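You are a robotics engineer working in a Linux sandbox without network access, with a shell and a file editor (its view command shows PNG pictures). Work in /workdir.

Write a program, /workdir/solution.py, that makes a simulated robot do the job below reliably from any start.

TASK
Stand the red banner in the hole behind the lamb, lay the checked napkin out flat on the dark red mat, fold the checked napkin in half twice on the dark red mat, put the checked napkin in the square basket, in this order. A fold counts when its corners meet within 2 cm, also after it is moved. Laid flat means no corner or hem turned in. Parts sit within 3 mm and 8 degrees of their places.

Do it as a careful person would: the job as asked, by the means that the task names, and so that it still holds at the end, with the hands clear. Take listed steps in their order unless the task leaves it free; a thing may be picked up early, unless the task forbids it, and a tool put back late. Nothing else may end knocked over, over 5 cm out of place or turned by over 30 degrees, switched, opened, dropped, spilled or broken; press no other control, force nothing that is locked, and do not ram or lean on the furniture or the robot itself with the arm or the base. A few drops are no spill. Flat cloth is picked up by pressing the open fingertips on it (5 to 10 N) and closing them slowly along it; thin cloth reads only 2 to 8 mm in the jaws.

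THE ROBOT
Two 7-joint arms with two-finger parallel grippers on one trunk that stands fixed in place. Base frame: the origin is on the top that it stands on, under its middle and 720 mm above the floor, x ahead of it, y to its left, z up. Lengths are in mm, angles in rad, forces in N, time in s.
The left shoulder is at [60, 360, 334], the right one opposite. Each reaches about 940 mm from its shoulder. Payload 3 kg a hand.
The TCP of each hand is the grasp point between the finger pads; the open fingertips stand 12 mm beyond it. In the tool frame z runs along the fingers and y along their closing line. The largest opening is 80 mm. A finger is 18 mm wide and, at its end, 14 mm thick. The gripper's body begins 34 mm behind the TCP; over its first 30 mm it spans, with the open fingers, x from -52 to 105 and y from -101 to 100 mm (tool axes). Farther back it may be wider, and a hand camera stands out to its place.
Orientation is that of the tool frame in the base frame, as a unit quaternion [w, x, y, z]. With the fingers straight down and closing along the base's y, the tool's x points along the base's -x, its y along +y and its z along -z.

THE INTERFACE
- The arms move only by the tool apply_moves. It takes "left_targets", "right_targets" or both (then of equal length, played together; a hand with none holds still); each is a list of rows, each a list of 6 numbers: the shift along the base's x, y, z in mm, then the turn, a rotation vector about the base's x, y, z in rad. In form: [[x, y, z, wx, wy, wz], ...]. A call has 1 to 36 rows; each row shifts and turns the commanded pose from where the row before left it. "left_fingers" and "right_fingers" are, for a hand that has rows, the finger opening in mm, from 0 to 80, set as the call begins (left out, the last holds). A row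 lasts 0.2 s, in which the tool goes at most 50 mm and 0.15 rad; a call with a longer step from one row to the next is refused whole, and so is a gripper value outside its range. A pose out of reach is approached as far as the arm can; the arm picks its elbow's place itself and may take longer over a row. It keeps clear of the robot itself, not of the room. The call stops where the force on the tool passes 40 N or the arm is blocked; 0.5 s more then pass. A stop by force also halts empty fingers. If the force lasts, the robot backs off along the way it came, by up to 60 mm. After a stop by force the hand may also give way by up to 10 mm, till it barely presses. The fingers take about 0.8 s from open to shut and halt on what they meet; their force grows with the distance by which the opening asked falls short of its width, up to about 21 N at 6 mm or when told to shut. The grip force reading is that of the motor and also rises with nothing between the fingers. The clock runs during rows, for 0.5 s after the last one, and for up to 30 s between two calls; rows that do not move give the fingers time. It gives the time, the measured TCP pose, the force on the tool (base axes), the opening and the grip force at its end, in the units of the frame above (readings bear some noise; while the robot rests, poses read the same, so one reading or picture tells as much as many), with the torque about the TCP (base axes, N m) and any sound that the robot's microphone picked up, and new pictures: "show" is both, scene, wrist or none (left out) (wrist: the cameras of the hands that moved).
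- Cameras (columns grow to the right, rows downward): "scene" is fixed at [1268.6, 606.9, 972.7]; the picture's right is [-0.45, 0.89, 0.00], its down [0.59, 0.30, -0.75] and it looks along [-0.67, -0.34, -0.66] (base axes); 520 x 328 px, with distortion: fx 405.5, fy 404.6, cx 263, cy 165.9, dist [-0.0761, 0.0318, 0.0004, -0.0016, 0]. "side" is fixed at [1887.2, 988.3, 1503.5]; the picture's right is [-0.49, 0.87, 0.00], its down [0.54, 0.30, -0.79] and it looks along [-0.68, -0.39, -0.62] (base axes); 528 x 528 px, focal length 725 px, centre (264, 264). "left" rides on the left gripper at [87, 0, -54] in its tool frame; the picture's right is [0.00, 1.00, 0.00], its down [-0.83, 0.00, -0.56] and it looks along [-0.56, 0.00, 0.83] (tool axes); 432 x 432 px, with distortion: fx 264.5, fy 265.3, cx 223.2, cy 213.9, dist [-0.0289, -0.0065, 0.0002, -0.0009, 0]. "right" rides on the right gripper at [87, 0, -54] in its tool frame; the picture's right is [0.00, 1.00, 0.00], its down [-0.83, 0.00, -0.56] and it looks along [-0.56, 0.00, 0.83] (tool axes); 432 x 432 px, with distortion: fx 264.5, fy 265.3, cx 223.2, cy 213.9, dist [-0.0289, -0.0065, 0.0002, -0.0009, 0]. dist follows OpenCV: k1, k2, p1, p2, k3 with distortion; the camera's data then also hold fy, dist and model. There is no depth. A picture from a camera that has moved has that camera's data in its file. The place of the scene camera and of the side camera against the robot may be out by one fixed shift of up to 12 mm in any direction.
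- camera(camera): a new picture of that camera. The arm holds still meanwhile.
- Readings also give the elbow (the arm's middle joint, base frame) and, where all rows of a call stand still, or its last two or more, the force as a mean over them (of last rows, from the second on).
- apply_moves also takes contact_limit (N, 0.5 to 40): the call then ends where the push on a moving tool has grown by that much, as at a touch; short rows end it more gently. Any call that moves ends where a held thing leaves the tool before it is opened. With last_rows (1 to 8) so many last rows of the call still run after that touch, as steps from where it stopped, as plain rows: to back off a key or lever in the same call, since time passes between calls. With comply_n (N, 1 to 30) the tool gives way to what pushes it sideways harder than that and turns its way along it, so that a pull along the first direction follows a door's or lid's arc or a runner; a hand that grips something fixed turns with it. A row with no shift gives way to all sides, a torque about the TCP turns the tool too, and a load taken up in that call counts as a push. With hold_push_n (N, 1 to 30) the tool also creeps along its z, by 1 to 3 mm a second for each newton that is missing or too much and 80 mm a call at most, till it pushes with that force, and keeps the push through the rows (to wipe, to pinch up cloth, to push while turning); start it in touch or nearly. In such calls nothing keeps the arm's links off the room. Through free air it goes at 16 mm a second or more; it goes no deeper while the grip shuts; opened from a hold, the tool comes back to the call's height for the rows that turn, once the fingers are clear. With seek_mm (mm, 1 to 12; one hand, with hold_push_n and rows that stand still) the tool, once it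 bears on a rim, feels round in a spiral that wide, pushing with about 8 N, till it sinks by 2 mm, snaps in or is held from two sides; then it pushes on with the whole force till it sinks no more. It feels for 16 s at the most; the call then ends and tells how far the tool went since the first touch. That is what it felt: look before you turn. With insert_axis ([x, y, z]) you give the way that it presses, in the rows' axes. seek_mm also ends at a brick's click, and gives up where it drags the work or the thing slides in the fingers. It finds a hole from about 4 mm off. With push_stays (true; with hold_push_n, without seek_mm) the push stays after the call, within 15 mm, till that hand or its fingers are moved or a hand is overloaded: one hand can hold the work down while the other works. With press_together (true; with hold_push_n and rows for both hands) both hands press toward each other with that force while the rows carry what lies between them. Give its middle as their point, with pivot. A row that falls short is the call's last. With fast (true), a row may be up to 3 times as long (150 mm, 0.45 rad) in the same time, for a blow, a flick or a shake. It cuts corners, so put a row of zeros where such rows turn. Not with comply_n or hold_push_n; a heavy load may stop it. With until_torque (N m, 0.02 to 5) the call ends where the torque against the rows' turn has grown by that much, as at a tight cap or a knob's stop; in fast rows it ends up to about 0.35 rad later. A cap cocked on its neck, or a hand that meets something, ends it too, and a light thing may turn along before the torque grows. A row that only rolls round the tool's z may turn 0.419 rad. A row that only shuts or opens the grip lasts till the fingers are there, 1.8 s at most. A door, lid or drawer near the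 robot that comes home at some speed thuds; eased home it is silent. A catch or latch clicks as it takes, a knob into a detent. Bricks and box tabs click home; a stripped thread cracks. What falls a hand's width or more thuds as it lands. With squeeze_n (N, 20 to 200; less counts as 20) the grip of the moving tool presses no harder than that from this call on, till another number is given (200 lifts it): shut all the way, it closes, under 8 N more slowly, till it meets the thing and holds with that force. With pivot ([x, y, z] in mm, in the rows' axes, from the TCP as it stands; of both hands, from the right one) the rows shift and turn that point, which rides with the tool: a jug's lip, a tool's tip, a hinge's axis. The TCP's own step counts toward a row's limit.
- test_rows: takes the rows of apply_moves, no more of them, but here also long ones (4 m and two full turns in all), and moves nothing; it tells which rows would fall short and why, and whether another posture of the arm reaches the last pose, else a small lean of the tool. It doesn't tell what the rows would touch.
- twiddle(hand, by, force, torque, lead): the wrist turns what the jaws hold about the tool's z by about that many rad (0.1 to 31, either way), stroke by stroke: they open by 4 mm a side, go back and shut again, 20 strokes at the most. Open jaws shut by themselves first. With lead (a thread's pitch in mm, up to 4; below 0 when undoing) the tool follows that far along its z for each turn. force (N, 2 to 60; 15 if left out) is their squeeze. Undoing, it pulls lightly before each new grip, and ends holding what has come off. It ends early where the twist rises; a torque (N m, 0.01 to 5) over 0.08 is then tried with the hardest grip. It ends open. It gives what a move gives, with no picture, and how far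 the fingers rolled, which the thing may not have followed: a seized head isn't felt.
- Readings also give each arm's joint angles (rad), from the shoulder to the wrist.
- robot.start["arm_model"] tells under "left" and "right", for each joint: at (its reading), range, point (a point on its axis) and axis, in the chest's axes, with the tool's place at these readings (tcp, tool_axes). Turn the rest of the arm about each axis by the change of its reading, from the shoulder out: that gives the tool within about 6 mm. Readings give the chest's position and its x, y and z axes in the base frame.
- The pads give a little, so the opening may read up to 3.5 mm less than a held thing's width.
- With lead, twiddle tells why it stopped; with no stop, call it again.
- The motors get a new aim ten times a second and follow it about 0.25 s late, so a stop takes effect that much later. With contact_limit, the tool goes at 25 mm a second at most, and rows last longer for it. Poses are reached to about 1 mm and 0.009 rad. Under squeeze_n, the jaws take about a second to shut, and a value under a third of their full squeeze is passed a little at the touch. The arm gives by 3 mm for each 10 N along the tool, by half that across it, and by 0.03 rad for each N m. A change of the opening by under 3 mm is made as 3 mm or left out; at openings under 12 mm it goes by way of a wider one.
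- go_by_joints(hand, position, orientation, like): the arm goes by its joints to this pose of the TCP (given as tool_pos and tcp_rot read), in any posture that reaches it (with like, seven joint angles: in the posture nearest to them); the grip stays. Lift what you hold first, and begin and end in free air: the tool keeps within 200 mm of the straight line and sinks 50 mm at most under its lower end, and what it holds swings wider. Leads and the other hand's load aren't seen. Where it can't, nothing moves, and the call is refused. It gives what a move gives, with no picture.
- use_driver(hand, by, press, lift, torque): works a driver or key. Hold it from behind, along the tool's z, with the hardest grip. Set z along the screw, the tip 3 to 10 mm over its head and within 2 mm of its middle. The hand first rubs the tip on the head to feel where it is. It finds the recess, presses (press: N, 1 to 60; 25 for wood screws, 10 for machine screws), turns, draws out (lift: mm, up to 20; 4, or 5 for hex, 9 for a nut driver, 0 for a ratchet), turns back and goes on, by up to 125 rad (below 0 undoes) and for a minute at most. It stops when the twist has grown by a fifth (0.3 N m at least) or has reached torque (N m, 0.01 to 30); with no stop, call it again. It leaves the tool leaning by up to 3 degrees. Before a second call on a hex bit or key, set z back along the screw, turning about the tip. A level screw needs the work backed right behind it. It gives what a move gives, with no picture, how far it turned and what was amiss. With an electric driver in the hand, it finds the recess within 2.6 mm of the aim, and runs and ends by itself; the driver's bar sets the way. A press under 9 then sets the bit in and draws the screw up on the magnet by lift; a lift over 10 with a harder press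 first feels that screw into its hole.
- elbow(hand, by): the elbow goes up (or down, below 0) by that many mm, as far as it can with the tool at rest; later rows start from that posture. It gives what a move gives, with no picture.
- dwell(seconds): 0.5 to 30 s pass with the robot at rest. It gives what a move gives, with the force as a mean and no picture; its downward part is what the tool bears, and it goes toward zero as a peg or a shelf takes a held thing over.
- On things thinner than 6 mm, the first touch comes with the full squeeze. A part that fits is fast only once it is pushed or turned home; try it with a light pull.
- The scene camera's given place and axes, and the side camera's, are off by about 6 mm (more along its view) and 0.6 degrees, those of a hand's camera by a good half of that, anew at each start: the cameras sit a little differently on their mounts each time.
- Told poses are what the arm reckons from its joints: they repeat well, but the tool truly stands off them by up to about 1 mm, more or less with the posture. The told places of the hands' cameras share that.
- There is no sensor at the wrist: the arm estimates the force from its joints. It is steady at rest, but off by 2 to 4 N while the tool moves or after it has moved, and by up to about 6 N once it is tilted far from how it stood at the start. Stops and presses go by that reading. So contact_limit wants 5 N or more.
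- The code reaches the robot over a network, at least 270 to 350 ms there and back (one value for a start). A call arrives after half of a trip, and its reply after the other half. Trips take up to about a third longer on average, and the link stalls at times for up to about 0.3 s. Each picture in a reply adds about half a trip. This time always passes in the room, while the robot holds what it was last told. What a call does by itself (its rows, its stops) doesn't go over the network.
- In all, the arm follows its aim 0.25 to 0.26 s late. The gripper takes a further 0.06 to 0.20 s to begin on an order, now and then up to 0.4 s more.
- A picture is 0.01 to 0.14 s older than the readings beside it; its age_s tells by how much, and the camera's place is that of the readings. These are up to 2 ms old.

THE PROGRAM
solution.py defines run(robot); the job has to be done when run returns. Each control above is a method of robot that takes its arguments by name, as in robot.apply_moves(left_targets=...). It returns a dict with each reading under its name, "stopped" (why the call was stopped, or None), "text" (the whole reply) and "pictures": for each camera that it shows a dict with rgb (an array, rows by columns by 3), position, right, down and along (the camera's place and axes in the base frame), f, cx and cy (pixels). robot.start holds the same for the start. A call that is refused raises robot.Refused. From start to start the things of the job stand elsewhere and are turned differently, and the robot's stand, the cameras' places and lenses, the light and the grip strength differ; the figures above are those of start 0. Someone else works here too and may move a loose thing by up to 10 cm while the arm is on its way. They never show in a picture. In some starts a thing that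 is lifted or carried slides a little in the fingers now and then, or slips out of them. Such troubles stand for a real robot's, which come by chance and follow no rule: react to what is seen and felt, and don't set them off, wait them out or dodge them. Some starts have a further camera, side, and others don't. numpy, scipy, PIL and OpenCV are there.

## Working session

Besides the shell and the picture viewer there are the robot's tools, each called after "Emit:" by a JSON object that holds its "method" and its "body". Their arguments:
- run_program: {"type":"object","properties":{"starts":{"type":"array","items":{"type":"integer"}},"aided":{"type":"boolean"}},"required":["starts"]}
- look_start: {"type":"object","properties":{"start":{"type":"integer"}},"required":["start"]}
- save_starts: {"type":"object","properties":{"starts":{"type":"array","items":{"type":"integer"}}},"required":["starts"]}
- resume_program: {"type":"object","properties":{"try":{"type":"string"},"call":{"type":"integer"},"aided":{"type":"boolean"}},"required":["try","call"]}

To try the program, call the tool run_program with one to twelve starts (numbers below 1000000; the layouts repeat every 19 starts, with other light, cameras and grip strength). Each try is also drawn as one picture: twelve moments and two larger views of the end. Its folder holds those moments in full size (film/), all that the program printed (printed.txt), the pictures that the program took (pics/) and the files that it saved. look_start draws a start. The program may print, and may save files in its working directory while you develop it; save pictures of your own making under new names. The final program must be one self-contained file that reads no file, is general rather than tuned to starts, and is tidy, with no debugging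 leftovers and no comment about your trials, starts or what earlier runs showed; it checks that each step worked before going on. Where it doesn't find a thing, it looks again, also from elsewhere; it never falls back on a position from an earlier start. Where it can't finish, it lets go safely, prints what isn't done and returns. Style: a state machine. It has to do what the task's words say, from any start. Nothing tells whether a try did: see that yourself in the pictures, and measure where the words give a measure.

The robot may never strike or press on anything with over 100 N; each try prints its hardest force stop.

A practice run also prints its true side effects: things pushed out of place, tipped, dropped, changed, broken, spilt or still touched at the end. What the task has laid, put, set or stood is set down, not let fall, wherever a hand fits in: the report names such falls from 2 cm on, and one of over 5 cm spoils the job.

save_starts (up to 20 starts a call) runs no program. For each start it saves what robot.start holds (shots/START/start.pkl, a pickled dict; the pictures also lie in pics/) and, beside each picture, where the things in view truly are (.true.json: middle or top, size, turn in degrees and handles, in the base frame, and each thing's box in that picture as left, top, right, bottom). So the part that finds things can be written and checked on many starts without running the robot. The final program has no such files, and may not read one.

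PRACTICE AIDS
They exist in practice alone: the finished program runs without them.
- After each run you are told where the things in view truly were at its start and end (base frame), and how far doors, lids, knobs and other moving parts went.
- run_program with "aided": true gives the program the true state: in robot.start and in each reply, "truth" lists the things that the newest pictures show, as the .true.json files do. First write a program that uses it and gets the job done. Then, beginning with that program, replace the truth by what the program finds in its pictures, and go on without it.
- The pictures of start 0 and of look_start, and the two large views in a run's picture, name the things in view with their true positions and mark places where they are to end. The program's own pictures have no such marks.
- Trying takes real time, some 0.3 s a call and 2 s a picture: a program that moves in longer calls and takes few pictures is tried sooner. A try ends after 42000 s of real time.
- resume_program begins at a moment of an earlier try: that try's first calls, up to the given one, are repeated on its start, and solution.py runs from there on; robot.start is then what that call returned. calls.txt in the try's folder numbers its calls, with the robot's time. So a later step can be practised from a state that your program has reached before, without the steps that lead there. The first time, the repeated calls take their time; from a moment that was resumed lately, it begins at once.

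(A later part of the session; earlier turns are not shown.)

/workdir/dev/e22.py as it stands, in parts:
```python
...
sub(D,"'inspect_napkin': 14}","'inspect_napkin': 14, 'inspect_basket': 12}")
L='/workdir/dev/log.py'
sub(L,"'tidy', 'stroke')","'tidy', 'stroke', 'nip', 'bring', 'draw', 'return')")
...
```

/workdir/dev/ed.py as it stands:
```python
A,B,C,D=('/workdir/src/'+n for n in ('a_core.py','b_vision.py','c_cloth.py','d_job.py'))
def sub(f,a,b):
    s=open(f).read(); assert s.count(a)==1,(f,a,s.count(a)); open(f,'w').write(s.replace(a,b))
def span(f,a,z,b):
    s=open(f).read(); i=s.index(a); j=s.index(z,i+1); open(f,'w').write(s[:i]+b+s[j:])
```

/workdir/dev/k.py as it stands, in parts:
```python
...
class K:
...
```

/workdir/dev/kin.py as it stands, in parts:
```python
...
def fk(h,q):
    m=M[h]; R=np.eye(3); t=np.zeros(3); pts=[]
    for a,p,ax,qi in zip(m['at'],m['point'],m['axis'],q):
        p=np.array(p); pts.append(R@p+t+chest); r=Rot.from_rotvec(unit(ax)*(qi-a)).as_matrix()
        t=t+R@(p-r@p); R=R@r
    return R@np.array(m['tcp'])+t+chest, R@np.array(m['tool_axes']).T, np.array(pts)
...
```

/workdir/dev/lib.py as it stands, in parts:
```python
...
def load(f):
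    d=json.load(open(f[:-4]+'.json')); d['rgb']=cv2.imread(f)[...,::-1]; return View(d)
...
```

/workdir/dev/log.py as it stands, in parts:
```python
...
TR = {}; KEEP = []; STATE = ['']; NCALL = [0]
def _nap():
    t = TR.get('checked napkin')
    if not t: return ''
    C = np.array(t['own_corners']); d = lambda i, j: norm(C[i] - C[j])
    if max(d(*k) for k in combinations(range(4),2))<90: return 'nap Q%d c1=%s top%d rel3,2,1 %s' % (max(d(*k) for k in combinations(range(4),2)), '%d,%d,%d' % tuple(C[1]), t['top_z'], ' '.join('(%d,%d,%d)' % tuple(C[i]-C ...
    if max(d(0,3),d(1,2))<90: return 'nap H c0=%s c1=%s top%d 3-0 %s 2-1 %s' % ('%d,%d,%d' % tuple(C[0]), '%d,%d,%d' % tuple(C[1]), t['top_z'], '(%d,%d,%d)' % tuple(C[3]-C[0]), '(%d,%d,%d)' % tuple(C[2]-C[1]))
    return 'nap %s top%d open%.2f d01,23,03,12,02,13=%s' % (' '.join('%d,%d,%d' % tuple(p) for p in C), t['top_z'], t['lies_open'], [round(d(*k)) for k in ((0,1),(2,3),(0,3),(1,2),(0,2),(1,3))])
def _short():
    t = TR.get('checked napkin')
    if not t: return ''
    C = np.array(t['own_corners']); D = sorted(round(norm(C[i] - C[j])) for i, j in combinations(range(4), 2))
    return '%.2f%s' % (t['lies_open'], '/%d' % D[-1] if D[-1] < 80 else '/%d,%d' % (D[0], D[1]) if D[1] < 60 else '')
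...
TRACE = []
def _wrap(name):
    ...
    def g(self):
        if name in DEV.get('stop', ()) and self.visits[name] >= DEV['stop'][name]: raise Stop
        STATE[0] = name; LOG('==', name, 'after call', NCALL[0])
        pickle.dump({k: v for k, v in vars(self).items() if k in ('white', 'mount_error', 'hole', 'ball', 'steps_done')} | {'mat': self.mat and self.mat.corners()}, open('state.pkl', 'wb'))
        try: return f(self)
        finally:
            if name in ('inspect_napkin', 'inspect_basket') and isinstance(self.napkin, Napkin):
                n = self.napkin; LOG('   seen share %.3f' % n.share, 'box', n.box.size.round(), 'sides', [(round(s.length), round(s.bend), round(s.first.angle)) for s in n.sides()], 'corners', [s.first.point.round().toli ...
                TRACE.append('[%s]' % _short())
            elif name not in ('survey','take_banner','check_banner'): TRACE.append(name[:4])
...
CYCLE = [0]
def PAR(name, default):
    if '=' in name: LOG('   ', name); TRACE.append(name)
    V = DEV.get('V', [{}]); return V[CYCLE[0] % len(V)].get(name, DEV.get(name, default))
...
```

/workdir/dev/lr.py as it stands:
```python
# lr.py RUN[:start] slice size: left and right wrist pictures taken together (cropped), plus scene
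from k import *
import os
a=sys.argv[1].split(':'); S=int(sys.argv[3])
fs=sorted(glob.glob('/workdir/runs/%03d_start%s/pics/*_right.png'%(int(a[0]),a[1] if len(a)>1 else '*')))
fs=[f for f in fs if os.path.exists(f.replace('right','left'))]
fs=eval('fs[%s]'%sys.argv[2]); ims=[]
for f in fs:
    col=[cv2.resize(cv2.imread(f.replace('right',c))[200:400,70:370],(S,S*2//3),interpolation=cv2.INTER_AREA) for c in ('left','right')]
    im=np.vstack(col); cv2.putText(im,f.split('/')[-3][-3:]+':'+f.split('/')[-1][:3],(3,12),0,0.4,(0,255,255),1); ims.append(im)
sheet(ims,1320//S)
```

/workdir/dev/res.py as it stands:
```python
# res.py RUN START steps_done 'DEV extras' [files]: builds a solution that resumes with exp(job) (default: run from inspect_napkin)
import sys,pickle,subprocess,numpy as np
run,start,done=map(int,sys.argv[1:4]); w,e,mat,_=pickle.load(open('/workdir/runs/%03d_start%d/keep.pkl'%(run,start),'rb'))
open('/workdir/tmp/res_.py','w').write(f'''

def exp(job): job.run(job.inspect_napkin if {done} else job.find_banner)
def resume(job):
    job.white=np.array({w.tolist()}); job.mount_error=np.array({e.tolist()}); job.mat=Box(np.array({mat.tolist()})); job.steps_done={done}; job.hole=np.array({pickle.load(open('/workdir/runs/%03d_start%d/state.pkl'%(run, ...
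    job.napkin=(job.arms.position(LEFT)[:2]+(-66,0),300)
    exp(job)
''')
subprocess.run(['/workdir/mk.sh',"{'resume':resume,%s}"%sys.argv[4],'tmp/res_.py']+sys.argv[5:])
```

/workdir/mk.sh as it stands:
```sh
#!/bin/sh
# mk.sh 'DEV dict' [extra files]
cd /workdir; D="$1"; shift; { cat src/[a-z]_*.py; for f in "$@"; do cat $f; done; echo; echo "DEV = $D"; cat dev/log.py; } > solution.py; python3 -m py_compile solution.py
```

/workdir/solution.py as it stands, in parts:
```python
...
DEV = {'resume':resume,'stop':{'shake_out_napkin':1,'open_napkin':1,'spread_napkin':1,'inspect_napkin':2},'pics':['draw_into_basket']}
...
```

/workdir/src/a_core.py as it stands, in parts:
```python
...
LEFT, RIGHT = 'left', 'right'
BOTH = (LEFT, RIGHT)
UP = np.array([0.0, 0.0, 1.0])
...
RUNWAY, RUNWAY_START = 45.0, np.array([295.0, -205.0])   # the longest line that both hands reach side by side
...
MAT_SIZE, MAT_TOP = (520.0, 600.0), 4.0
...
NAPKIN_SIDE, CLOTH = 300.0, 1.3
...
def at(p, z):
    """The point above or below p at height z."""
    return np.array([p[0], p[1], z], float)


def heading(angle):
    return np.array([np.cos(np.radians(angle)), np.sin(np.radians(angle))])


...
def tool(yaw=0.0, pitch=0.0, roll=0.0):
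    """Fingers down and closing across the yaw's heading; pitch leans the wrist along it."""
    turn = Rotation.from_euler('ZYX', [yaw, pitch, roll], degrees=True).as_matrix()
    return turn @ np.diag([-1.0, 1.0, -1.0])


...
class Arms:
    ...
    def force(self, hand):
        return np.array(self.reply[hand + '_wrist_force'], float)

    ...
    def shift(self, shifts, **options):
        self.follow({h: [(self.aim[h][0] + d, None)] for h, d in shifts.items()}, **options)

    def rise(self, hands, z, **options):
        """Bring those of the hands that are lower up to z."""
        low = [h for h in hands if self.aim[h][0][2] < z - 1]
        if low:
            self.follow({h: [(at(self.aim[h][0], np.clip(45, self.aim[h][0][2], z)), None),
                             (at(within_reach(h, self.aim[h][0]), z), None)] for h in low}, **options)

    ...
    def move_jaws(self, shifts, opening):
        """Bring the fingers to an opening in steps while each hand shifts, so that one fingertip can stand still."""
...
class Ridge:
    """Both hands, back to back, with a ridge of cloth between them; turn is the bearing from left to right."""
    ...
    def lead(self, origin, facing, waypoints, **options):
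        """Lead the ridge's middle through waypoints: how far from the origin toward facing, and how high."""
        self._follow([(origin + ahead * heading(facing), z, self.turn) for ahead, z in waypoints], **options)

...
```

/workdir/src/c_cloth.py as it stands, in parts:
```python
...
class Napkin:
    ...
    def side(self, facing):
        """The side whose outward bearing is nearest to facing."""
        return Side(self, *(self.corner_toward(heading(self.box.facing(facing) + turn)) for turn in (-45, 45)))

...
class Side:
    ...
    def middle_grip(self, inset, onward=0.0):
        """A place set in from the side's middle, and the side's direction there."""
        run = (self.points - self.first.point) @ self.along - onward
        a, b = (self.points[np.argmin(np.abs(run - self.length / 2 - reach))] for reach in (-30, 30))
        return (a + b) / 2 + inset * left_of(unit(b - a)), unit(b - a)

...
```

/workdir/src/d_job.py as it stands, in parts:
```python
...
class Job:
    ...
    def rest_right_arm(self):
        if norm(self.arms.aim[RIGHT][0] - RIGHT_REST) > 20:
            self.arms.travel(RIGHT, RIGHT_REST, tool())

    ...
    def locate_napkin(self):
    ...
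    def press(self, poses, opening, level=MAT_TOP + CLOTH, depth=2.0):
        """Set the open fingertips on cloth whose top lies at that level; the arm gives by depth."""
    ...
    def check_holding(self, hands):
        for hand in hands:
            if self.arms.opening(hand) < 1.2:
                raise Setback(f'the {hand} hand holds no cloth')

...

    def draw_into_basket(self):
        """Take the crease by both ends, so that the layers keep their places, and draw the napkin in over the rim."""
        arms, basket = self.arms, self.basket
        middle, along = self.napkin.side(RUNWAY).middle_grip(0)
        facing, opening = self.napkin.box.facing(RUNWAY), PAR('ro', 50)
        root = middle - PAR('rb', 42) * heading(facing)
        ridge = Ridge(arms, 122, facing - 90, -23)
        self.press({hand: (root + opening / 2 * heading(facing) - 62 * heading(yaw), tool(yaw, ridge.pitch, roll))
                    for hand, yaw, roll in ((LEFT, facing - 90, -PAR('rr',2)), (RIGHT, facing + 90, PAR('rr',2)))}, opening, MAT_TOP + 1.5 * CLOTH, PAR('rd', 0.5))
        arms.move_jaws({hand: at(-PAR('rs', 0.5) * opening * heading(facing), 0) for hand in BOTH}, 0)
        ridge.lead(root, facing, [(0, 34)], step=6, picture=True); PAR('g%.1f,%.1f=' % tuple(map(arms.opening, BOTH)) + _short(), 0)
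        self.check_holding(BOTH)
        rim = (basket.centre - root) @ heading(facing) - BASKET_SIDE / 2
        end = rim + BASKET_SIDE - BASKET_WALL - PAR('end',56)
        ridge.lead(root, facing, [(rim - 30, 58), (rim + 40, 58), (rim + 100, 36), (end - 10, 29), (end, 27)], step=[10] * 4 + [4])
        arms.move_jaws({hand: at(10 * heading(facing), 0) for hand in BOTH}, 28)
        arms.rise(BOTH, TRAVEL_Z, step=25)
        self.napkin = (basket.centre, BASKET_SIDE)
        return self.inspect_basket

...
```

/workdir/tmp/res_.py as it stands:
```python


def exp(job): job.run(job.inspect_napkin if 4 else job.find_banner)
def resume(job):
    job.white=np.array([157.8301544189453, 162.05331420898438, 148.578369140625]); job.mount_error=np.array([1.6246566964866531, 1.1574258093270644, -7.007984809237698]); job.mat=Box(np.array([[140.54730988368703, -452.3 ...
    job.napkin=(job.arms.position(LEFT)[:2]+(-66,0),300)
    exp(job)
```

View /workdir/tmp/m.png

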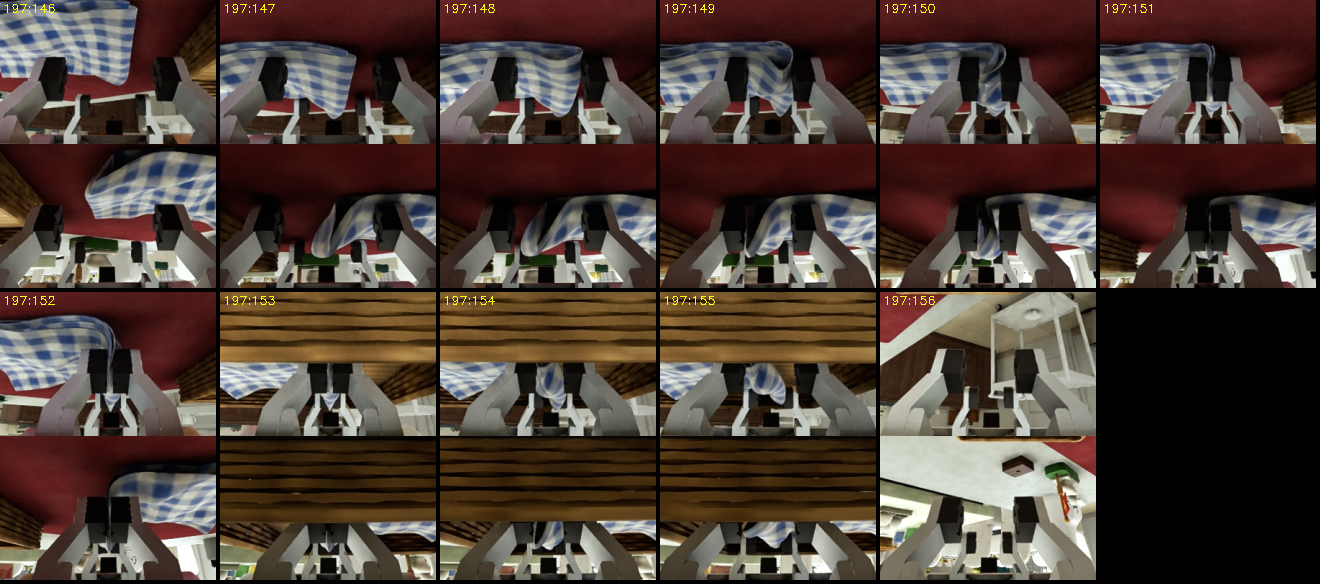

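```bash
cd /workdir; for s in $(seq 196 207); do echo -n "$s: "; grep -E "^ +nap [0-9]" runs/106_start$s/log.txt | awk '{split($2,a,",");split($3,b,",");split($4,c,",");split($5,d,","); printf "[%s %s %s %s %s] ", a[3],b[3],c[3],d[3],$7}'; grep -E "^ +nap H" runs/106_start$s/log.txt | head -1 | awk '{printf "%s %s ", $7,$9}';  grep -E "^ +nap Q" runs/106_start$s/log.txt | head -1 | awk '{printf "%s %s %s %s", $2,$6,$7,$8}'; sed -n '/== fold_again/,/== inspect/p' runs/106_start$s/log.txt | grep -E " 1(69|70|71)\.[0-9]\]" | head -1 | grep -oE "w[0-9.]+" | tr '\n' ' '; echo; done; cd dev; cat iv.py; python3 iv.py 106 216 1:3 6
```

```text
196: [1 1 1 1 open0.48] [5 5 5 5 open0.73] [5 6 5 5 open0.99] [5 6 5 5 open1.00] (-7,-7,0) (-6,-2,-1) Q16 (-6,-15,0) (-10,-9,1) (-5,-13,3)w2.8 w2.0 
197: [1 1 1 1 open0.48] [5 5 5 5 open0.77] [5 13 9 5 open0.99] [5 13 9 5 open1.00] (-7,-6,0) (-7,0,-11) Q16 (-6,-14,0) (-10,-6,2) (0,-6,13)w2.7 w1.9 
198: [1 1 1 1 open0.48] [5 10 5 5 open0.73] [5 6 5 5 open1.00] [5 6 5 5 open1.00] (-8,-5,0) (-5,-2,-4) Q20 (-6,-9,0) (-12,-17,1) (-8,-17,6)w3.0 w2.0 
199: [1 1 1 1 open0.48] [5 5 6 5 open0.76] [5 5 5 5 open1.00] [5 5 5 5 open1.00] (-7,-8,0) (-1,-7,-1) Q20 (0,-6,1) (-1,-20,1) (-1,-10,2)w4.2 w1.9 
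200: [1 1 1 1 open0.48] [5 5 5 5 open0.72] [5 13 7 5 open0.99] [5 13 8 5 open1.00] (-6,-8,0) (-5,-3,-8) Q20 (-6,-6,0) (-14,-14,2) (-8,-15,11)w2.2 w1.8 
201: [1 1 1 1 open0.48] [5 5 5 5 open0.74] [5 5 5 5 open1.00] [5 5 5 5 open1.00] (-11,-4,0) (-4,-5,0) Q17 (-2,-10,1) (-6,5,0) (-2,7,2)w2.9 w2.4 
202: [1 1 1 1 open0.48] [5 5 6 5 open0.77] [5 10 5 5 open1.00] [5 10 5 5 open1.00] (-8,-6,0) (-4,-5,-4) Q13 (-2,-5,0) (-7,-11,4) (0,-9,9)w2.2 w1.9 
203: [1 1 1 1 open0.48] [5 5 7 5 open0.72] [5 5 22 5 open0.99] [5 5 23 5 open1.00] (-19,-14,0) (-1,-9,1) 
204: [1 1 1 1 open0.48] [5 5 5 5 open0.72] [5 5 5 5 open0.98] [5 5 5 5 open1.00] (-9,-7,0) (-4,-3,0) Q22 (-5,-9,0) (-10,-20,1) (-6,-19,2)w2.7 w1.9 
205: [1 1 1 1 open0.48] [5 5 5 5 open0.76] [5 12 10 5 open0.99] [5 12 10 5 open1.00] (-7,-8,0) (-6,-3,-9) Q21 (-4,-8,0) (-10,-18,1) (-5,-18,11)w2.3 w1.8 
206: [1 1 1 1 open0.48] [5 5 7 5 open0.79] [5 5 7 5 open1.00] [5 5 8 5 open1.00] (-7,-7,0) (-4,-2,0) Q24 (-5,-9,1) (-12,-21,1) (-5,-14,2)w4.2 w1.9 
207: [1 1 1 1 open0.48] [5 5 5 5 open0.81] [5 8 5 5 open1.00] [5 8 5 5 open1.00] (-9,-7,0) (-4,-5,-5) Q25 (-6,-10,0) (-15,-20,1) (-10,-17,6)w2.2 w1.8 
# iv.py RUN[:starts] [scale]: plan views of every inspection that differs from the one before
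from k import *
a=sys.argv[1].split(':'); run=int(a[0]); rows=[]; S=int((sys.argv+[0,0])[2] or 170)
for s in (map(int,a[1].split(',')) if len(a)>1 else starts(run)):
    k=K(run,s); ims=[]; L=open('/workdir/runs/%03d_start%d/log.txt'%(run,s)).read().split('\n')
    acts=[(int(l.split()[-1]),l.split()[1]) for l in L if l.startswith('==') and 'inspect' not in l and 'check_b' not in l]; shots={}
    for n,st,q in k.keep:
        if st in ('inspect_napkin','check_basket'): shots[([(0,'')]+[x for x in acts if x[0]<n])[-1]]=(n,q)
    for (c,name),(n,q) in shots.items():
        v=View(q,k.white,k.err); t=thing(q,'checked napkin'); N=find_napkin(v,[k.mat],5.3); c=N.box.centre if N else v.origin
        half=230 if N is None or N.box.size.max()>220 else 130
        P=Plan(v,at(c,5),half,1); im=u8(P.rgb)
        im=cv2.resize(np.ascontiguousarray(im.transpose(1,0,2)),(S,S),interpolation=cv2.INTER_AREA)
        if t:
            for i,p in enumerate(t['own_corners']): cv2.circle(im,tuple(((np.array(p[:2])-P.low)*S/2/half)[::-1].astype(int).tolist()),2,(0,255,0),-1)
        cv2.putText(im,'%d %s %d'%(s,name[:6],n),(3,12),0,0.4,(0,255,255),1); ims.append(im)
    ims=eval('ims[%s]'%(sys.argv+[':']*3)[3]) if len(sys.argv)>3 else ims
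    for i in range(0,len(ims),10): rows.append(hcat(ims[i:i+10]))
PER=int(sys.argv[4]) if len(sys.argv)>4 else 1
cv2.imwrite('/workdir/tmp/m.png',vcat([hcat(rows[i:i+PER]) for i in range(0,len(rows),PER)]))
```

View /workdir/tmp/m.png

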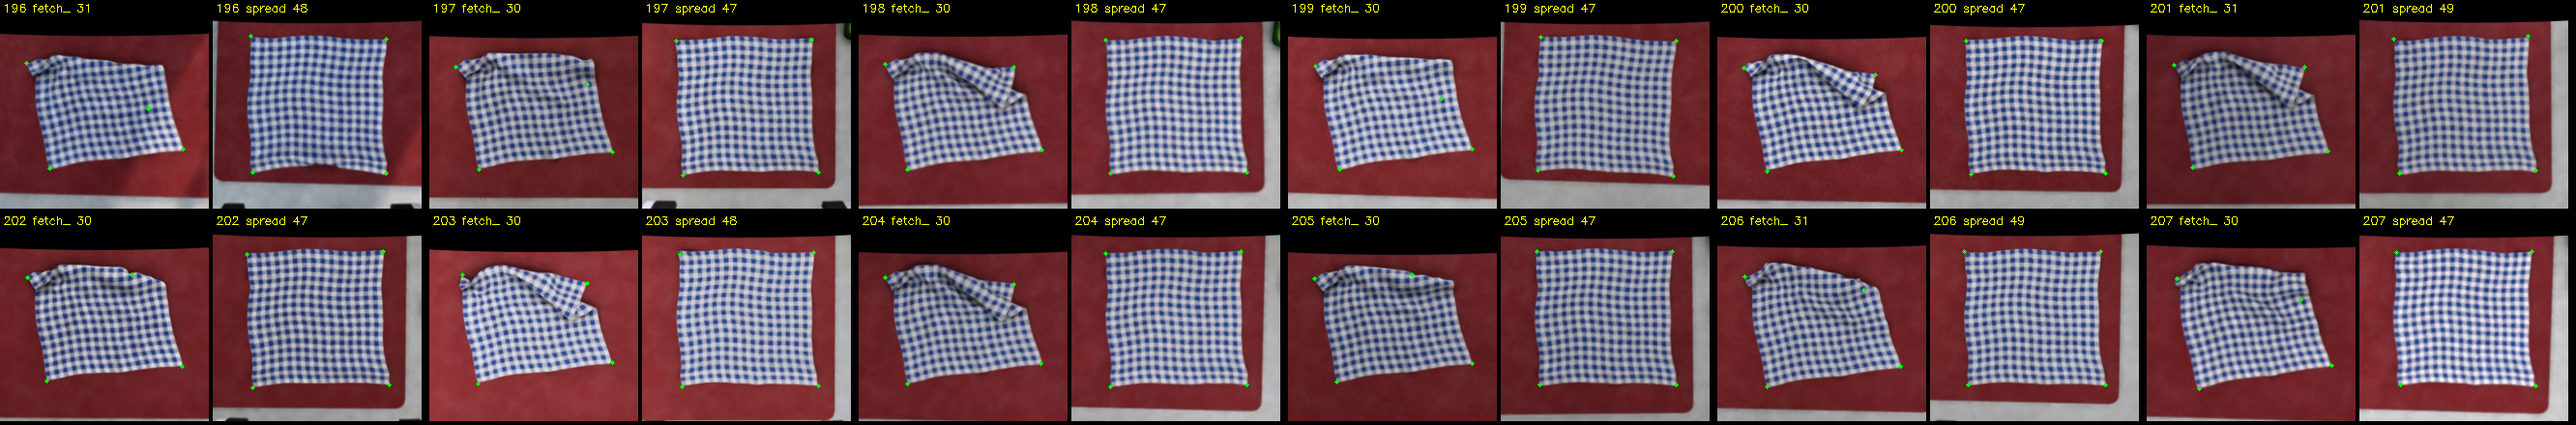

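```bash
cd /workdir/dev; cat > e24.py <<'E'
from ed import *
span(D,"    def draw_into_basket(self):","        rim = (basket.centre",'''    def take_crease(self):
        """Pin the layers near each end of the crease with one fingertip, and stand the crease up with the other."""
        arms, facing, opening = self.arms, self.napkin.box.facing(RUNWAY), PAR('ro', 50)
        root = self.napkin.side(RUNWAY).middle_grip(PAR('rb', 42))[0]
        ridge = Ridge(arms, 122, facing - 90, -23)
        self.press({hand: (root + opening / 2 * heading(facing) - 62 * heading(yaw), tool(yaw, ridge.pitch, roll))
                    for hand, yaw, roll in ((LEFT, facing - 90, -PAR('rr',2)), (RIGHT, facing + 90, PAR('rr',2)))}, opening, MAT_TOP + 1.5 * CLOTH, PAR('rd', 0.5))
        PAR('F%d,%d=' % tuple(arms.force(h)[2] for h in BOTH), 0)
        arms.move_jaws({hand: at(-PAR('rs', 0.5) * opening * heading(facing), 0) for hand in BOTH}, 0)
        ridge.lead(root, facing, [(0, 34)], step=6); PAR('g%.1f,%.1f=' % tuple(map(arms.opening, BOTH)), 0)
        self.check_holding(BOTH)
        return ridge, root, facing

    def draw_into_basket(self):
        """Held by both ends of its crease the napkin keeps its shape; draw it in over the rim that way."""
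        arms, basket = self.arms, self.basket
        ridge, root, facing = self.take_crease()
''')
L='/workdir/dev/log.py'
sub(L,"""' '.join('(%d,%d,%d)' % tuple(C[i]-C[0]) for i in (3,2,1)))""","""_rel(C))""")
sub(L,"def _nap():",'''def _rel(C):
    a = 45 if C[0, 1] < 250 else 90; M = np.array([at(heading(a), 0), at(heading(a + 90), 0), UP])
    return ''.join('(%d,%d,%d)' % tuple(np.round(M @ (C[i] - C[0]))) for i in (3, 2, 1))
def _nap():''')
sub(L,"TRACE.append('[%s]' % _short())","TRACE.append('[%s]' % (_short() + (_rel(np.array(TR['checked napkin']['own_corners'])) if TR and self.history[-2] in ('fold_again', 'draw_into_basket', 'return_basket') else '')))")
E
PYTHONPATH=. python3 e24.py; cd ..; cat > dev/x36.py <<'E'

def exp(self):
    arms = self.arms; STATE[0]='x'
    def say(tag):
        self.rest_right_arm(); self.napkin=self.locate_napkin(); print(tag,*TRACE,_nap()[4:],self.napkin.box.size.round()); TRACE.clear()
    say('start')
    for k,v in enumerate(DEV['V']):
        CYCLE[0]=k
        try:
            ridge,root,facing=self.take_crease()
            ridge.lead(root,facing,[(20,58),(45,36),(60,22)],step=8)
        except Setback as e: print(e); facing=45
        arms.move_jaws({h: at(10*heading(facing), 0) for h in BOTH}, 28); arms.rise(BOTH,200,step=25)
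        say(str(v))
E
python3 dev/res.py 108 197 4 "'V':[{'rd':2.5,'rr':1},{'rd':2.5,'rr':1,'ro':40,'rb':33},{},{'rd':2.5,'rr':1,'rs':0.7}]" dev/x36.py
```

```text
(no output)
```

Emit:
{"method": "resume_program", "body": {"try": "108_start197", "call": 86, "aided": true}}

```text
start 197: the program ran to its end; ended at 448 s after 66 calls; force stops 0; side effects: none; picture: runs/110_start197/film.png
truly, at the start (base frame, mm): plaster lamb middle [273.0, 198.0, 40.0], turned 173.0 degrees; easter banner middle [403.0, 216.0, 73.0], turned -95.0 degrees; checked napkin middle [599.0, 322.0, 11.0], its own corners [[504.0, 440.0, 1.0], [507.0, 224.0, 1.0], [690.0, 192.0, 1.0], [683.0, 427.0, 1.0]], 48% lying open; dark red mat top [402.0, -154.0, 4.0], turned -90.0 degrees; square basket top [361.0, 413.0, 5.0], turned -90.0 degrees; square basket middle [361.0, 413.0, 15.0], turned -90.0 degrees; white egg middle [546.0, 742.0, 71.0], turned 0.0 degrees; dark red mat middle [402.0, -154.0, 2.0], turned -90.0 degrees; banner block middle [405.0, 243.0, 12.0], turned -95.0 degrees; white egg middle [494.0, 794.0, 71.0], turned 0.0 degrees; dye bowl middle [290.0, 750.0, 80.0], turned 0.0 degrees
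truly, at the end (base frame, mm): plaster lamb middle [278.0, 203.0, 40.0], turned -180.0 degrees; easter banner middle [346.0, 193.0, 72.0], turned -30.0 degrees; checked napkin middle [547.0, 37.0, 9.0], its own corners [[428.0, 34.0, 5.0], [460.0, 67.0, 17.0], [458.0, 44.0, 7.0], [445.0, 44.0, 6.0]], 28% lying open; dark red mat top [402.0, -154.0, 4.0], turned -90.0 degrees; square basket top [361.0, 413.0, 5.0], turned -90.0 degrees; small t-shirt middle [369.0, -584.0, 52.0], its own corners (two of the hem, then the upper outer ends) [[479.0, -559.0, 55.0], [476.0, -634.0, 49.0], [397.0, -651.0, 51.0], [400.0, -521.0, 52.0]], the middle of its top edge [480.0, -582.0, 51.0], 29% lying open; folded t-shirt middle [376.0, -582.0, 31.0], turned -89.0 degrees; dark red mat middle [402.0, -154.0, 2.0], turned -90.0 degrees; folded t-shirt middle [387.0, -589.0, 10.0], turned -91.0 degrees; banner block middle [405.0, 243.0, 12.0], turned -95.0 degrees
start Q20 c1=322,-97,18 top23 rel3,2,1 (-4,-13,1)(-9,-15,2)(-3,-16,13) [161. 167.]
{'rd': 2.5, 'rr': 1} F8,4= g3.6,3.7= take Q27 c1=361,-63,20 top29 rel3,2,1 (2,-13,1)(2,-23,2)(20,-11,15) [164. 153.]
{'rd': 2.5, 'rr': 1, 'ro': 40, 'rb': 33} F6,5= g3.7,3.7= take Q38 c1=392,-10,19 top28 rel3,2,1 (17,-4,1)(16,-15,2)(35,-3,14) [158. 160.]
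{} F1,0= g3.2,3.6= take Q49 c1=423,40,19 top31 rel3,2,1 (15,-5,1)(25,-11,2)(47,4,14) [164. 166.]
{'rd': 2.5, 'rr': 1, 'rs': 0.7} F7,4= g3.6,2.6= take Q47 c1=460,67,17 top31 rel3,2,1 (19,-5,1)(28,-14,2)(46,1,12) [165. 163.]
t=448 real 352
```

```bash
cd /workdir; grep -n -B3 "plaster lamb" runs/110_start197/log.txt | cut -c1-140 | tail -12; grep -E "F\[[^]]*[0-9]{2}|sound" runs/110_start197/log.txt | cut -c1-160 | head; cd dev; cat > e25.py <<'E'
from ed import *
sub(D,"        arms.move_jaws({hand: at(-PAR('rs', 0.5)","""        root = root - PAR('d', 18) * heading(facing)
        arms.shift({hand: at(-PAR('d', 18) * heading(facing), 0) for hand in BOTH}, step=3)
        arms.move_jaws({hand: at(-PAR('rs', 0.5)""")
E
PYTHONPATH=. python3 e25.py; cd ..; python3 dev/res.py 108 197 4 "'pics':['x'],'V':[{'rd':2,'rr':2,'ro':40,'rb':24,'d':18}]*2" dev/x36.py
```

```text
1-  #1 t280 l [474.9, -91.6, 211.7] F[0, 1, 1] w80.1 j0.7 
2:      plaster lamb [274.0, 198.0, 40.0] 173.0 0 [0.0, 80.0]
--
24-  #16 t314 l [454.1, 21.2, 198.5] F[-2, 0, 0] w28.4 j1.1 | r [542.0, -67.0, 199.8] F[2, 0, -3] w28.4 j-0.7 
25-  #17 t320 r [478.6, -480.7, 301.0] F[-1, 1, -1] w28.4 j-0.7 
26-  #18 t323 l [484.6, -96.6, 210.5] F[0, 1, 0] w80.1 j0.8 
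27:      plaster lamb [278.0, 203.0, 40.0] -180.0 0 [0.0, 80.0]
```

Emit:
{"method": "resume_program", "body": {"try": "108_start197", "call": 86, "aided": true}}

```text
start 197: the program ran to its end; ended at 358 s after 32 calls; force stops 0; side effects: none; picture: runs/111_start197/film.png
truly, at the start (base frame, mm): plaster lamb middle [273.0, 198.0, 40.0], turned 173.0 degrees; easter banner middle [403.0, 216.0, 73.0], turned -95.0 degrees; checked napkin middle [599.0, 322.0, 11.0], its own corners [[504.0, 440.0, 1.0], [507.0, 224.0, 1.0], [690.0, 192.0, 1.0], [683.0, 427.0, 1.0]], 48% lying open; dark red mat top [402.0, -154.0, 4.0], turned -90.0 degrees; square basket top [361.0, 413.0, 5.0], turned -90.0 degrees; square basket middle [361.0, 413.0, 15.0], turned -90.0 degrees; white egg middle [546.0, 742.0, 71.0], turned 0.0 degrees; dark red mat middle [402.0, -154.0, 2.0], turned -90.0 degrees; banner block middle [405.0, 243.0, 12.0], turned -95.0 degrees; white egg middle [494.0, 794.0, 71.0], turned 0.0 degrees; dye bowl middle [290.0, 750.0, 80.0], turned 0.0 degrees
truly, at the end (base frame, mm): plaster lamb middle [274.0, 198.0, 40.0], turned 173.0 degrees; easter banner middle [340.0, 175.0, 71.0], turned -37.0 degrees; checked napkin middle [428.0, -84.0, 8.0], its own corners [[320.0, -68.0, 5.0], [331.0, -80.0, 14.0], [330.0, -81.0, 7.0], [328.0, -76.0, 6.0]], 28% lying open; dark red mat top [402.0, -154.0, 4.0], turned -90.0 degrees; square basket top [361.0, 413.0, 5.0], turned -90.0 degrees; dark red mat middle [402.0, -154.0, 2.0], turned -90.0 degrees; small t-shirt middle [369.0, -584.0, 52.0], its own corners (two of the hem, then the upper outer ends) [[479.0, -559.0, 55.0], [476.0, -634.0, 49.0], [397.0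, -651.0, 51.0], [400.0, -521.0, 52.0]], the middle of its top edge [480.0, -582.0, 51.0], 29% lying open; folded t-shirt middle [376.0, -582.0, 31.0], turned -89.0 degrees; folded t-shirt middle [387.0, -589.0, 10.0], turned -91.0 degrees; banner block middle [405.0, 243.0, 12.0], turned -95.0 degrees
start Q20 c1=322,-97,18 top23 rel3,2,1 (-4,-13,1)(-9,-15,2)(-3,-16,13) [161. 167.]
the right hand holds no cloth
{'rd': 2, 'rr': 2, 'ro': 40, 'rb': 24, 'd': 18} F7,2= g3.7,0.0= take Q20 c1=306,-106,19 top26 rel3,2,1 (-4,-13,1)(-9,-15,1)(-4,-15,14) [158. 165.]
{'rd': 2, 'rr': 2, 'ro': 40, 'rb': 24, 'd': 18} F5,2= g6.0,4.1= take Q18 c1=331,-80,14 top25 rel3,2,1 (0,-11,1)(-2,-16,2)(-1,-16,9) [155. 167.]
t=358 real 139
```

```bash
cd /workdir; grep "nap Q" runs/111_start197/log.txt | cut -c1-130; cd dev; python3 lr.py 111 1:20 146
```

```text
      nap Q20 c1=322,-97,18 top23 rel3,2,1 (-4,-13,1)(-9,-15,2)(-3,-16,13)
      nap Q20 c1=306,-106,19 top26 rel3,2,1 (-4,-13,1)(-9,-15,1)(-4,-15,14)
      nap Q18 c1=331,-80,14 top25 rel3,2,1 (0,-11,1)(-2,-16,2)(-1,-16,9)Traceback (most recent call last):
  File "/workdir/dev/lr.py", line 11, in <module>
    sheet(ims,1320//S)
    ~~~~~^^^^^^^^^^^^^
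  File "/workdir/dev/k.py", line 23, in sheet
    im=vcat([hcat(ims[i:i+cols]) for i in range(0,len(ims),cols)]); cv2.imwrite(out,cv2.resize(im,None,fx=k,fy=k,interpolation=cv2.INTER_AREA if k<1 else cv2.INTER_CUBIC))
  File "/workdir/dev/k.py", line 17, in vcat
    W=max(i.shape[1] for i in ims); return np.vstack([cv2.copyMakeBorder(i,0,4,0,W-i.shape[1],0) for i in ims])
ValueError: max() iterable argument is empty
```

View /workdir/tmp/m.png

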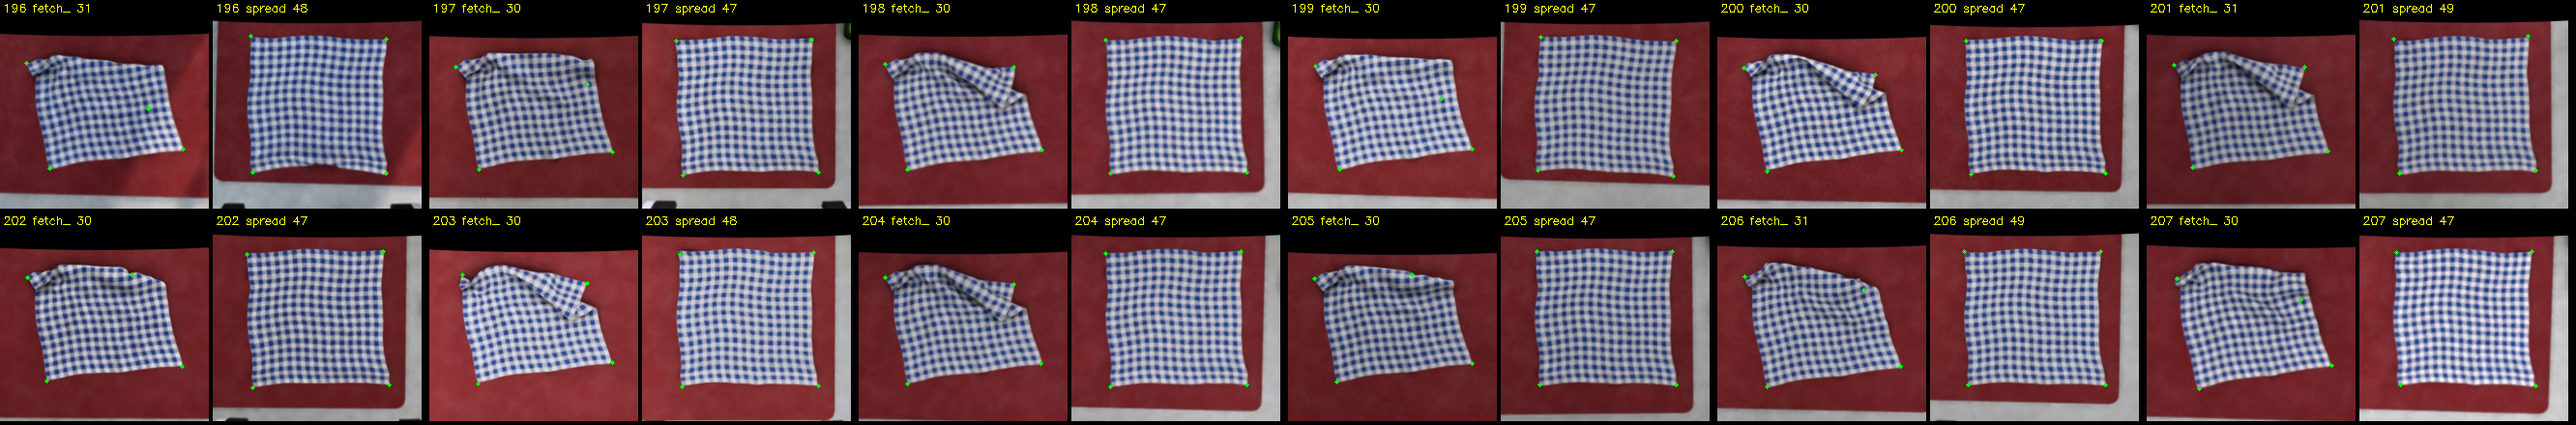

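```bash
cd /workdir; sed -n 6,26p runs/110_start197/log.txt | cut -c1-120; ls runs/110_start197/film; python3 - <<'E'
import cv2,glob,numpy as np
fs=sorted(glob.glob('/workdir/runs/110_start197/film/*.png'))[:4]
ims=[cv2.imread(f) for f in fs]; print(ims[0].shape)
g=[cv2.imread('/workdir/runs/109_start197/pics/%d_scene.png'%n) for n in (147,153,156)]
a=np.hstack([cv2.resize(i,(390,390*i.shape[0]//i.shape[1])) for i in ims]); b=np.hstack(g)
w=min(a.shape[1],b.shape[1]); cv2.imwrite('/workdir/tmp/m.png',np.vstack([a[:,:w],b[:,:w]]))
E
```

```text
      banner block [405.0, 243.0, 12.0] -95.0 0 [0.0, 24.0]
== take_crease after call 1
  #2 t284 l [422.8, -10.7, 200.0] F[0, 0, -1] w50.0 j0.9 
  #3 elbow left 0.923 0.925 [422.8, -10.7, 200.0]
  #4 t290 r [509.9, -98.7, 199.7] F[1, 0, -1] w50.2 j-0.9 
  #5 elbow right -0.949 -0.782 [510.3, -98.8, 199.9]
  #6 t294 l [422.5, -10.4, 50.9] F[-1, 2, 1] w50.0 j-0.4 | r [510.3, -99.2, 50.4] F[2, 1, 0] w50.2 j-0.6 
  #7 t297 l [422.7, -11.3, 21.3] F[-2, 3, 8] w50.0 j-0.5 | r [510.9, -97.5, 19.7] F[1, 1, 4] w50.3 j-0.6 
    F8,4=
  #8 t298 l [419.1, -14.8, 21.1] F[1, 4, 8] w37.2 j-0.5 | r [506.7, -101.7, 20.1] F[4, 2, 1] w37.1 j-0.5 
  #9 t300 l [414.2, -19.7, 21.4] F[-2, 3, 8] w26.4 j-0.5 | r [502.0, -106.1, 20.0] F[3, 1, 2] w25.2 j-0.6 
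  #10 t302 l [410.4, -24.0, 21.6] F[2, 2, 7] w13.8 j-0.5 | r [497.7, -110.3, 20.0] F[3, 1, 5] w13.6 j-0.6 
  #11 t304 l [406.9, -28.3, 21.7] F[2, 3, 8] w4.2 j-0.5 | r [493.5, -114.1, 20.1] F[4, 2, 4] w4.4 j-0.5 
  #12 t305 l [405.3, -28.3, 33.8] F[-1, 2, 1] w3.6 j-0.5 | r [492.5, -114.8, 33.9] F[2, 1, -2] w3.7 j-0.6 
    g3.6,3.7=
  #13 t309 l [447.5, 13.5, 22.1] F[-1, 0, 2] w3.6 j-0.4 | r [535.0, -73.2, 24.9] F[-3, -1, 9] w4.4 j-0.5 
  #14 t311 l [450.8, 17.7, 22.1] F[-1, 0, 1] w16.3 j-0.4 | r [538.3, -70.3, 22.0] F[0, 1, 0] w16.3 j-0.5 
  #15 t312 l [454.2, 20.9, 22.1] F[-1, 0, 2] w28.4 j-0.4 | r [541.4, -66.8, 21.8] F[1, 0, -1] w28.4 j-0.5 
  #16 t314 l [454.1, 21.2, 198.5] F[-2, 0, 0] w28.4 j1.1 | r [542.0, -67.0, 199.8] F[2, 0, -3] w28.4 j-0.7 
  #17 t320 r [478.6, -480.7, 301.0] F[-1, 1, -1] w28.4 j-0.7 
  #18 t323 l [484.6, -96.6, 210.5] F[0, 1, 0] w80.1 j0.8 
00_274s.png
01_290s.png
02_309s.png
03_309s.png
04_327s.png
05_344s.png
06_364s.png
07_384s.png
08_406s.png
09_406s.png
10_427s.png
11_448s.png
(400, 640, 3)
```

View /workdir/tmp/m.png

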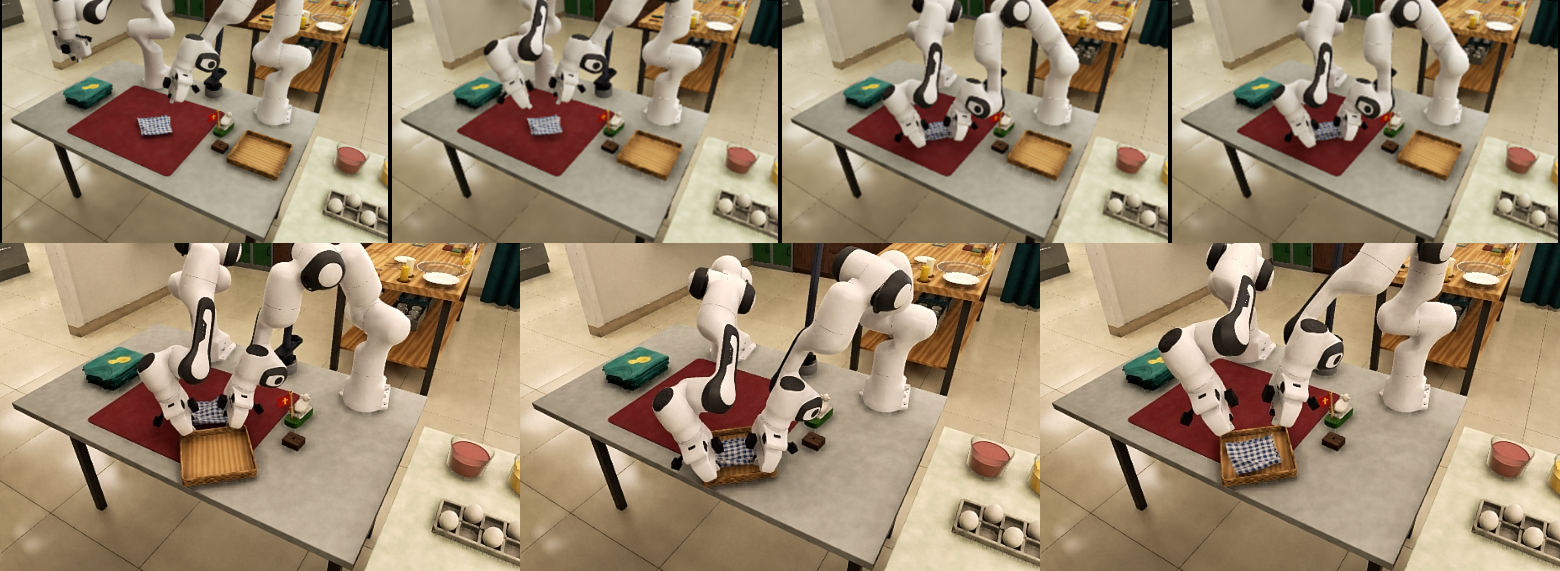

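```bash
cd /workdir/dev; cat kin.py | head -40; python3 - <<'E'
from k import *
S=pickle.load(open('/workdir/shots/7/start.pkl','rb')); M=S['arm_model']['left']
def pts(q):
    R=np.eye(3); t=np.zeros(3); out=[]
    for j,a in zip(M['joints'],q):
        p=R@np.array(j['point'])+t; ax=R@np.array(j['axis']); out.append((p+(0,0,334),ax))
        D=Rotation.from_rotvec(ax*(a-j['at'])).as_matrix(); R=D@R; t=D@(t-p)+p
    return out
k=K(109,197)
for n,s,q in k.keep:
    if n in (24,28,30):
        P=pts(q['left_joint angles']); print(n,q['left_tool_pos'],q['left_joint angles'],q['right_joint angles']); [print('   ',i+1,*P[i]) for i in (3,4,5,6)]
E
grep -h "easter banner" ../runs/10[16]_start*/log.txt ../runs/0[89]*_start*/log.txt | awk '$7<=6 && $3+0<1000' | grep -v "73.0\]" | awk '{gsub(/[\[\],]/,""); print int($3/10)*10, int($4/10)*10}' | sort | uniq | tr '\n' ';'
```

```text
import pickle,json,glob,numpy as np
from scipy.optimize import least_squares
exec(open('/workdir/dev/b2.py').read())
d=pickle.load(open('/workdir/shots/0/start.pkl','rb')); M=d['arm_model']; chest=np.array(d['chest position'])
def fk(h,q):
    m=M[h]; R=np.eye(3); t=np.zeros(3); pts=[]
    for a,p,ax,qi in zip(m['at'],m['point'],m['axis'],q):
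        p=np.array(p); pts.append(R@p+t+chest); r=Rot.from_rotvec(unit(ax)*(qi-a)).as_matrix()
        t=t+R@(p-r@p); R=R@r
    return R@np.array(m['tcp'])+t+chest, R@np.array(m['tool_axes']).T, np.array(pts)
def ik(h,p,Rr,q0=None,margin=0.05):
    lo,hi=np.array(M[h]['range']).T; lo=lo+margin; hi=hi-margin
    q0=np.clip(M[h]['at'] if q0 is None else q0,lo+1e-3,hi-1e-3)
    def f(q):
        a,b,_=fk(h,q); return np.r_[a-p,300*Rot.from_matrix(b@Rr.T).as_rotvec(),0.05*(q-q0)]
    s=least_squares(f,q0,bounds=(lo,hi),max_nfev=80); return s.x,np.linalg.norm(s.fun[:6])
def truth(s):
    th={}
    for f in glob.glob(f'/workdir/shots/{s}/pics/*.true.json'):
        for t in json.load(open(f))['things']:
            if 'top' not in t: th[t['name']]=t
    return th
if __name__=='__main__':
    np.set_printoptions(precision=2,suppress=True,linewidth=150)
    print(M['left']['range'],M['left']['at']); print(np.array(M['left']['point']))
    for s in range(6,19):
        th=truth(s); l=th.get('plaster lamb',{'centre':[0,0],'yaw':0}); a=np.radians(l['yaw']); hole=np.array(l['centre'][:2])-48*np.array([np.cos(a),np.sin(a)]); b=np.array(th.get('banner block',th.get('easter banner',{'centre':[0,0]}))['centre'][:2])
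        print(s,hole.round(),b,'L %.0f %.0f R %.0f %.0f'%tuple(np.linalg.norm(p-[60,y]) for y in (360,-360) for p in (hole,b)), th.get('square basket',{}).get('centre'), th['dark red mat']['centre'])
    rng=np.random.default_rng(0)
    for r in (300,280,260,240,220):
        q,e=ik('left',np.array([60+r,360,120.]),tool(-90),np.array(M['left']['at'])+[0,0,.1,0,.1,0,0]); print(r,q,e.round(1),fk('left',q)[2][3])
260 180;270 180;270 190;280 190;290 190;290 220;300 180;300 190;310 210;310 220;320 210;330 170;330 190;330 200;330 230;330 430;330 440;340 170;340 190;340 210;340 220;340 430;340 440;350 170;350 180;350 190;350 210;350 220;Traceback (most recent call last):
  File "<stdin>", line 12, in <module>
  File "<stdin>", line 5, in pts
KeyError: 'joints'
```

```bash
cd /workdir/dev; python3 - <<'E'
import kin
from k import *
print(kin.M['left']['range'])
k=K(109,197)
for n,s,q in k.keep:
    if n in (24,28,30):
        P=kin.fk('left',q['left_joint angles']); print(n,q['left_tool_pos'],q['left_joint angles'],q['right_joint angles']); print(P[2][3:].round().tolist())
E
```

```text
[[-2.86234, 2.86234], [-1.72788, 1.72788], [-2.86234, 2.86234], [0.10472, 3.03687], [-2.86234, 2.86234], [-0.57596, 3.12414], [-3.64774, 2.07694]]
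24 [419.1, -6.2, 21.0] [0.555, 0.588, 0.244, 2.489, 0.166, -0.319, -0.29] [0.986, 0.651, -0.522, 2.128, 0.998, 0.86, -2.599]
[[255.0, 216.0, 552.0], [302.0, 102.0, 180.0], [302.0, 102.0, 180.0], [397.0, 26.0, 113.0]]
28 [401.5, -22.0, 21.7] [0.637, 0.585, 0.229, 2.492, 0.215, -0.333, -0.272] [1.009, 0.613, -0.539, 2.206, 1.019, 0.836, -2.642]
[[243.0, 202.0, 553.0], [284.0, 87.0, 179.0], [284.0, 87.0, 179.0], [378.0, 10.0, 113.0]]
30 [581.0, 137.0, 27.1] [-0.035, 0.654, 0.363, 2.313, -0.127, -0.126, -0.497] [0.81, 1.103, -0.459, 1.218, 0.909, 1.148, -2.236]
[[314.0, 340.0, 538.0], [449.0, 224.0, 187.0], [449.0, 224.0, 187.0], [555.0, 167.0, 119.0]]
```

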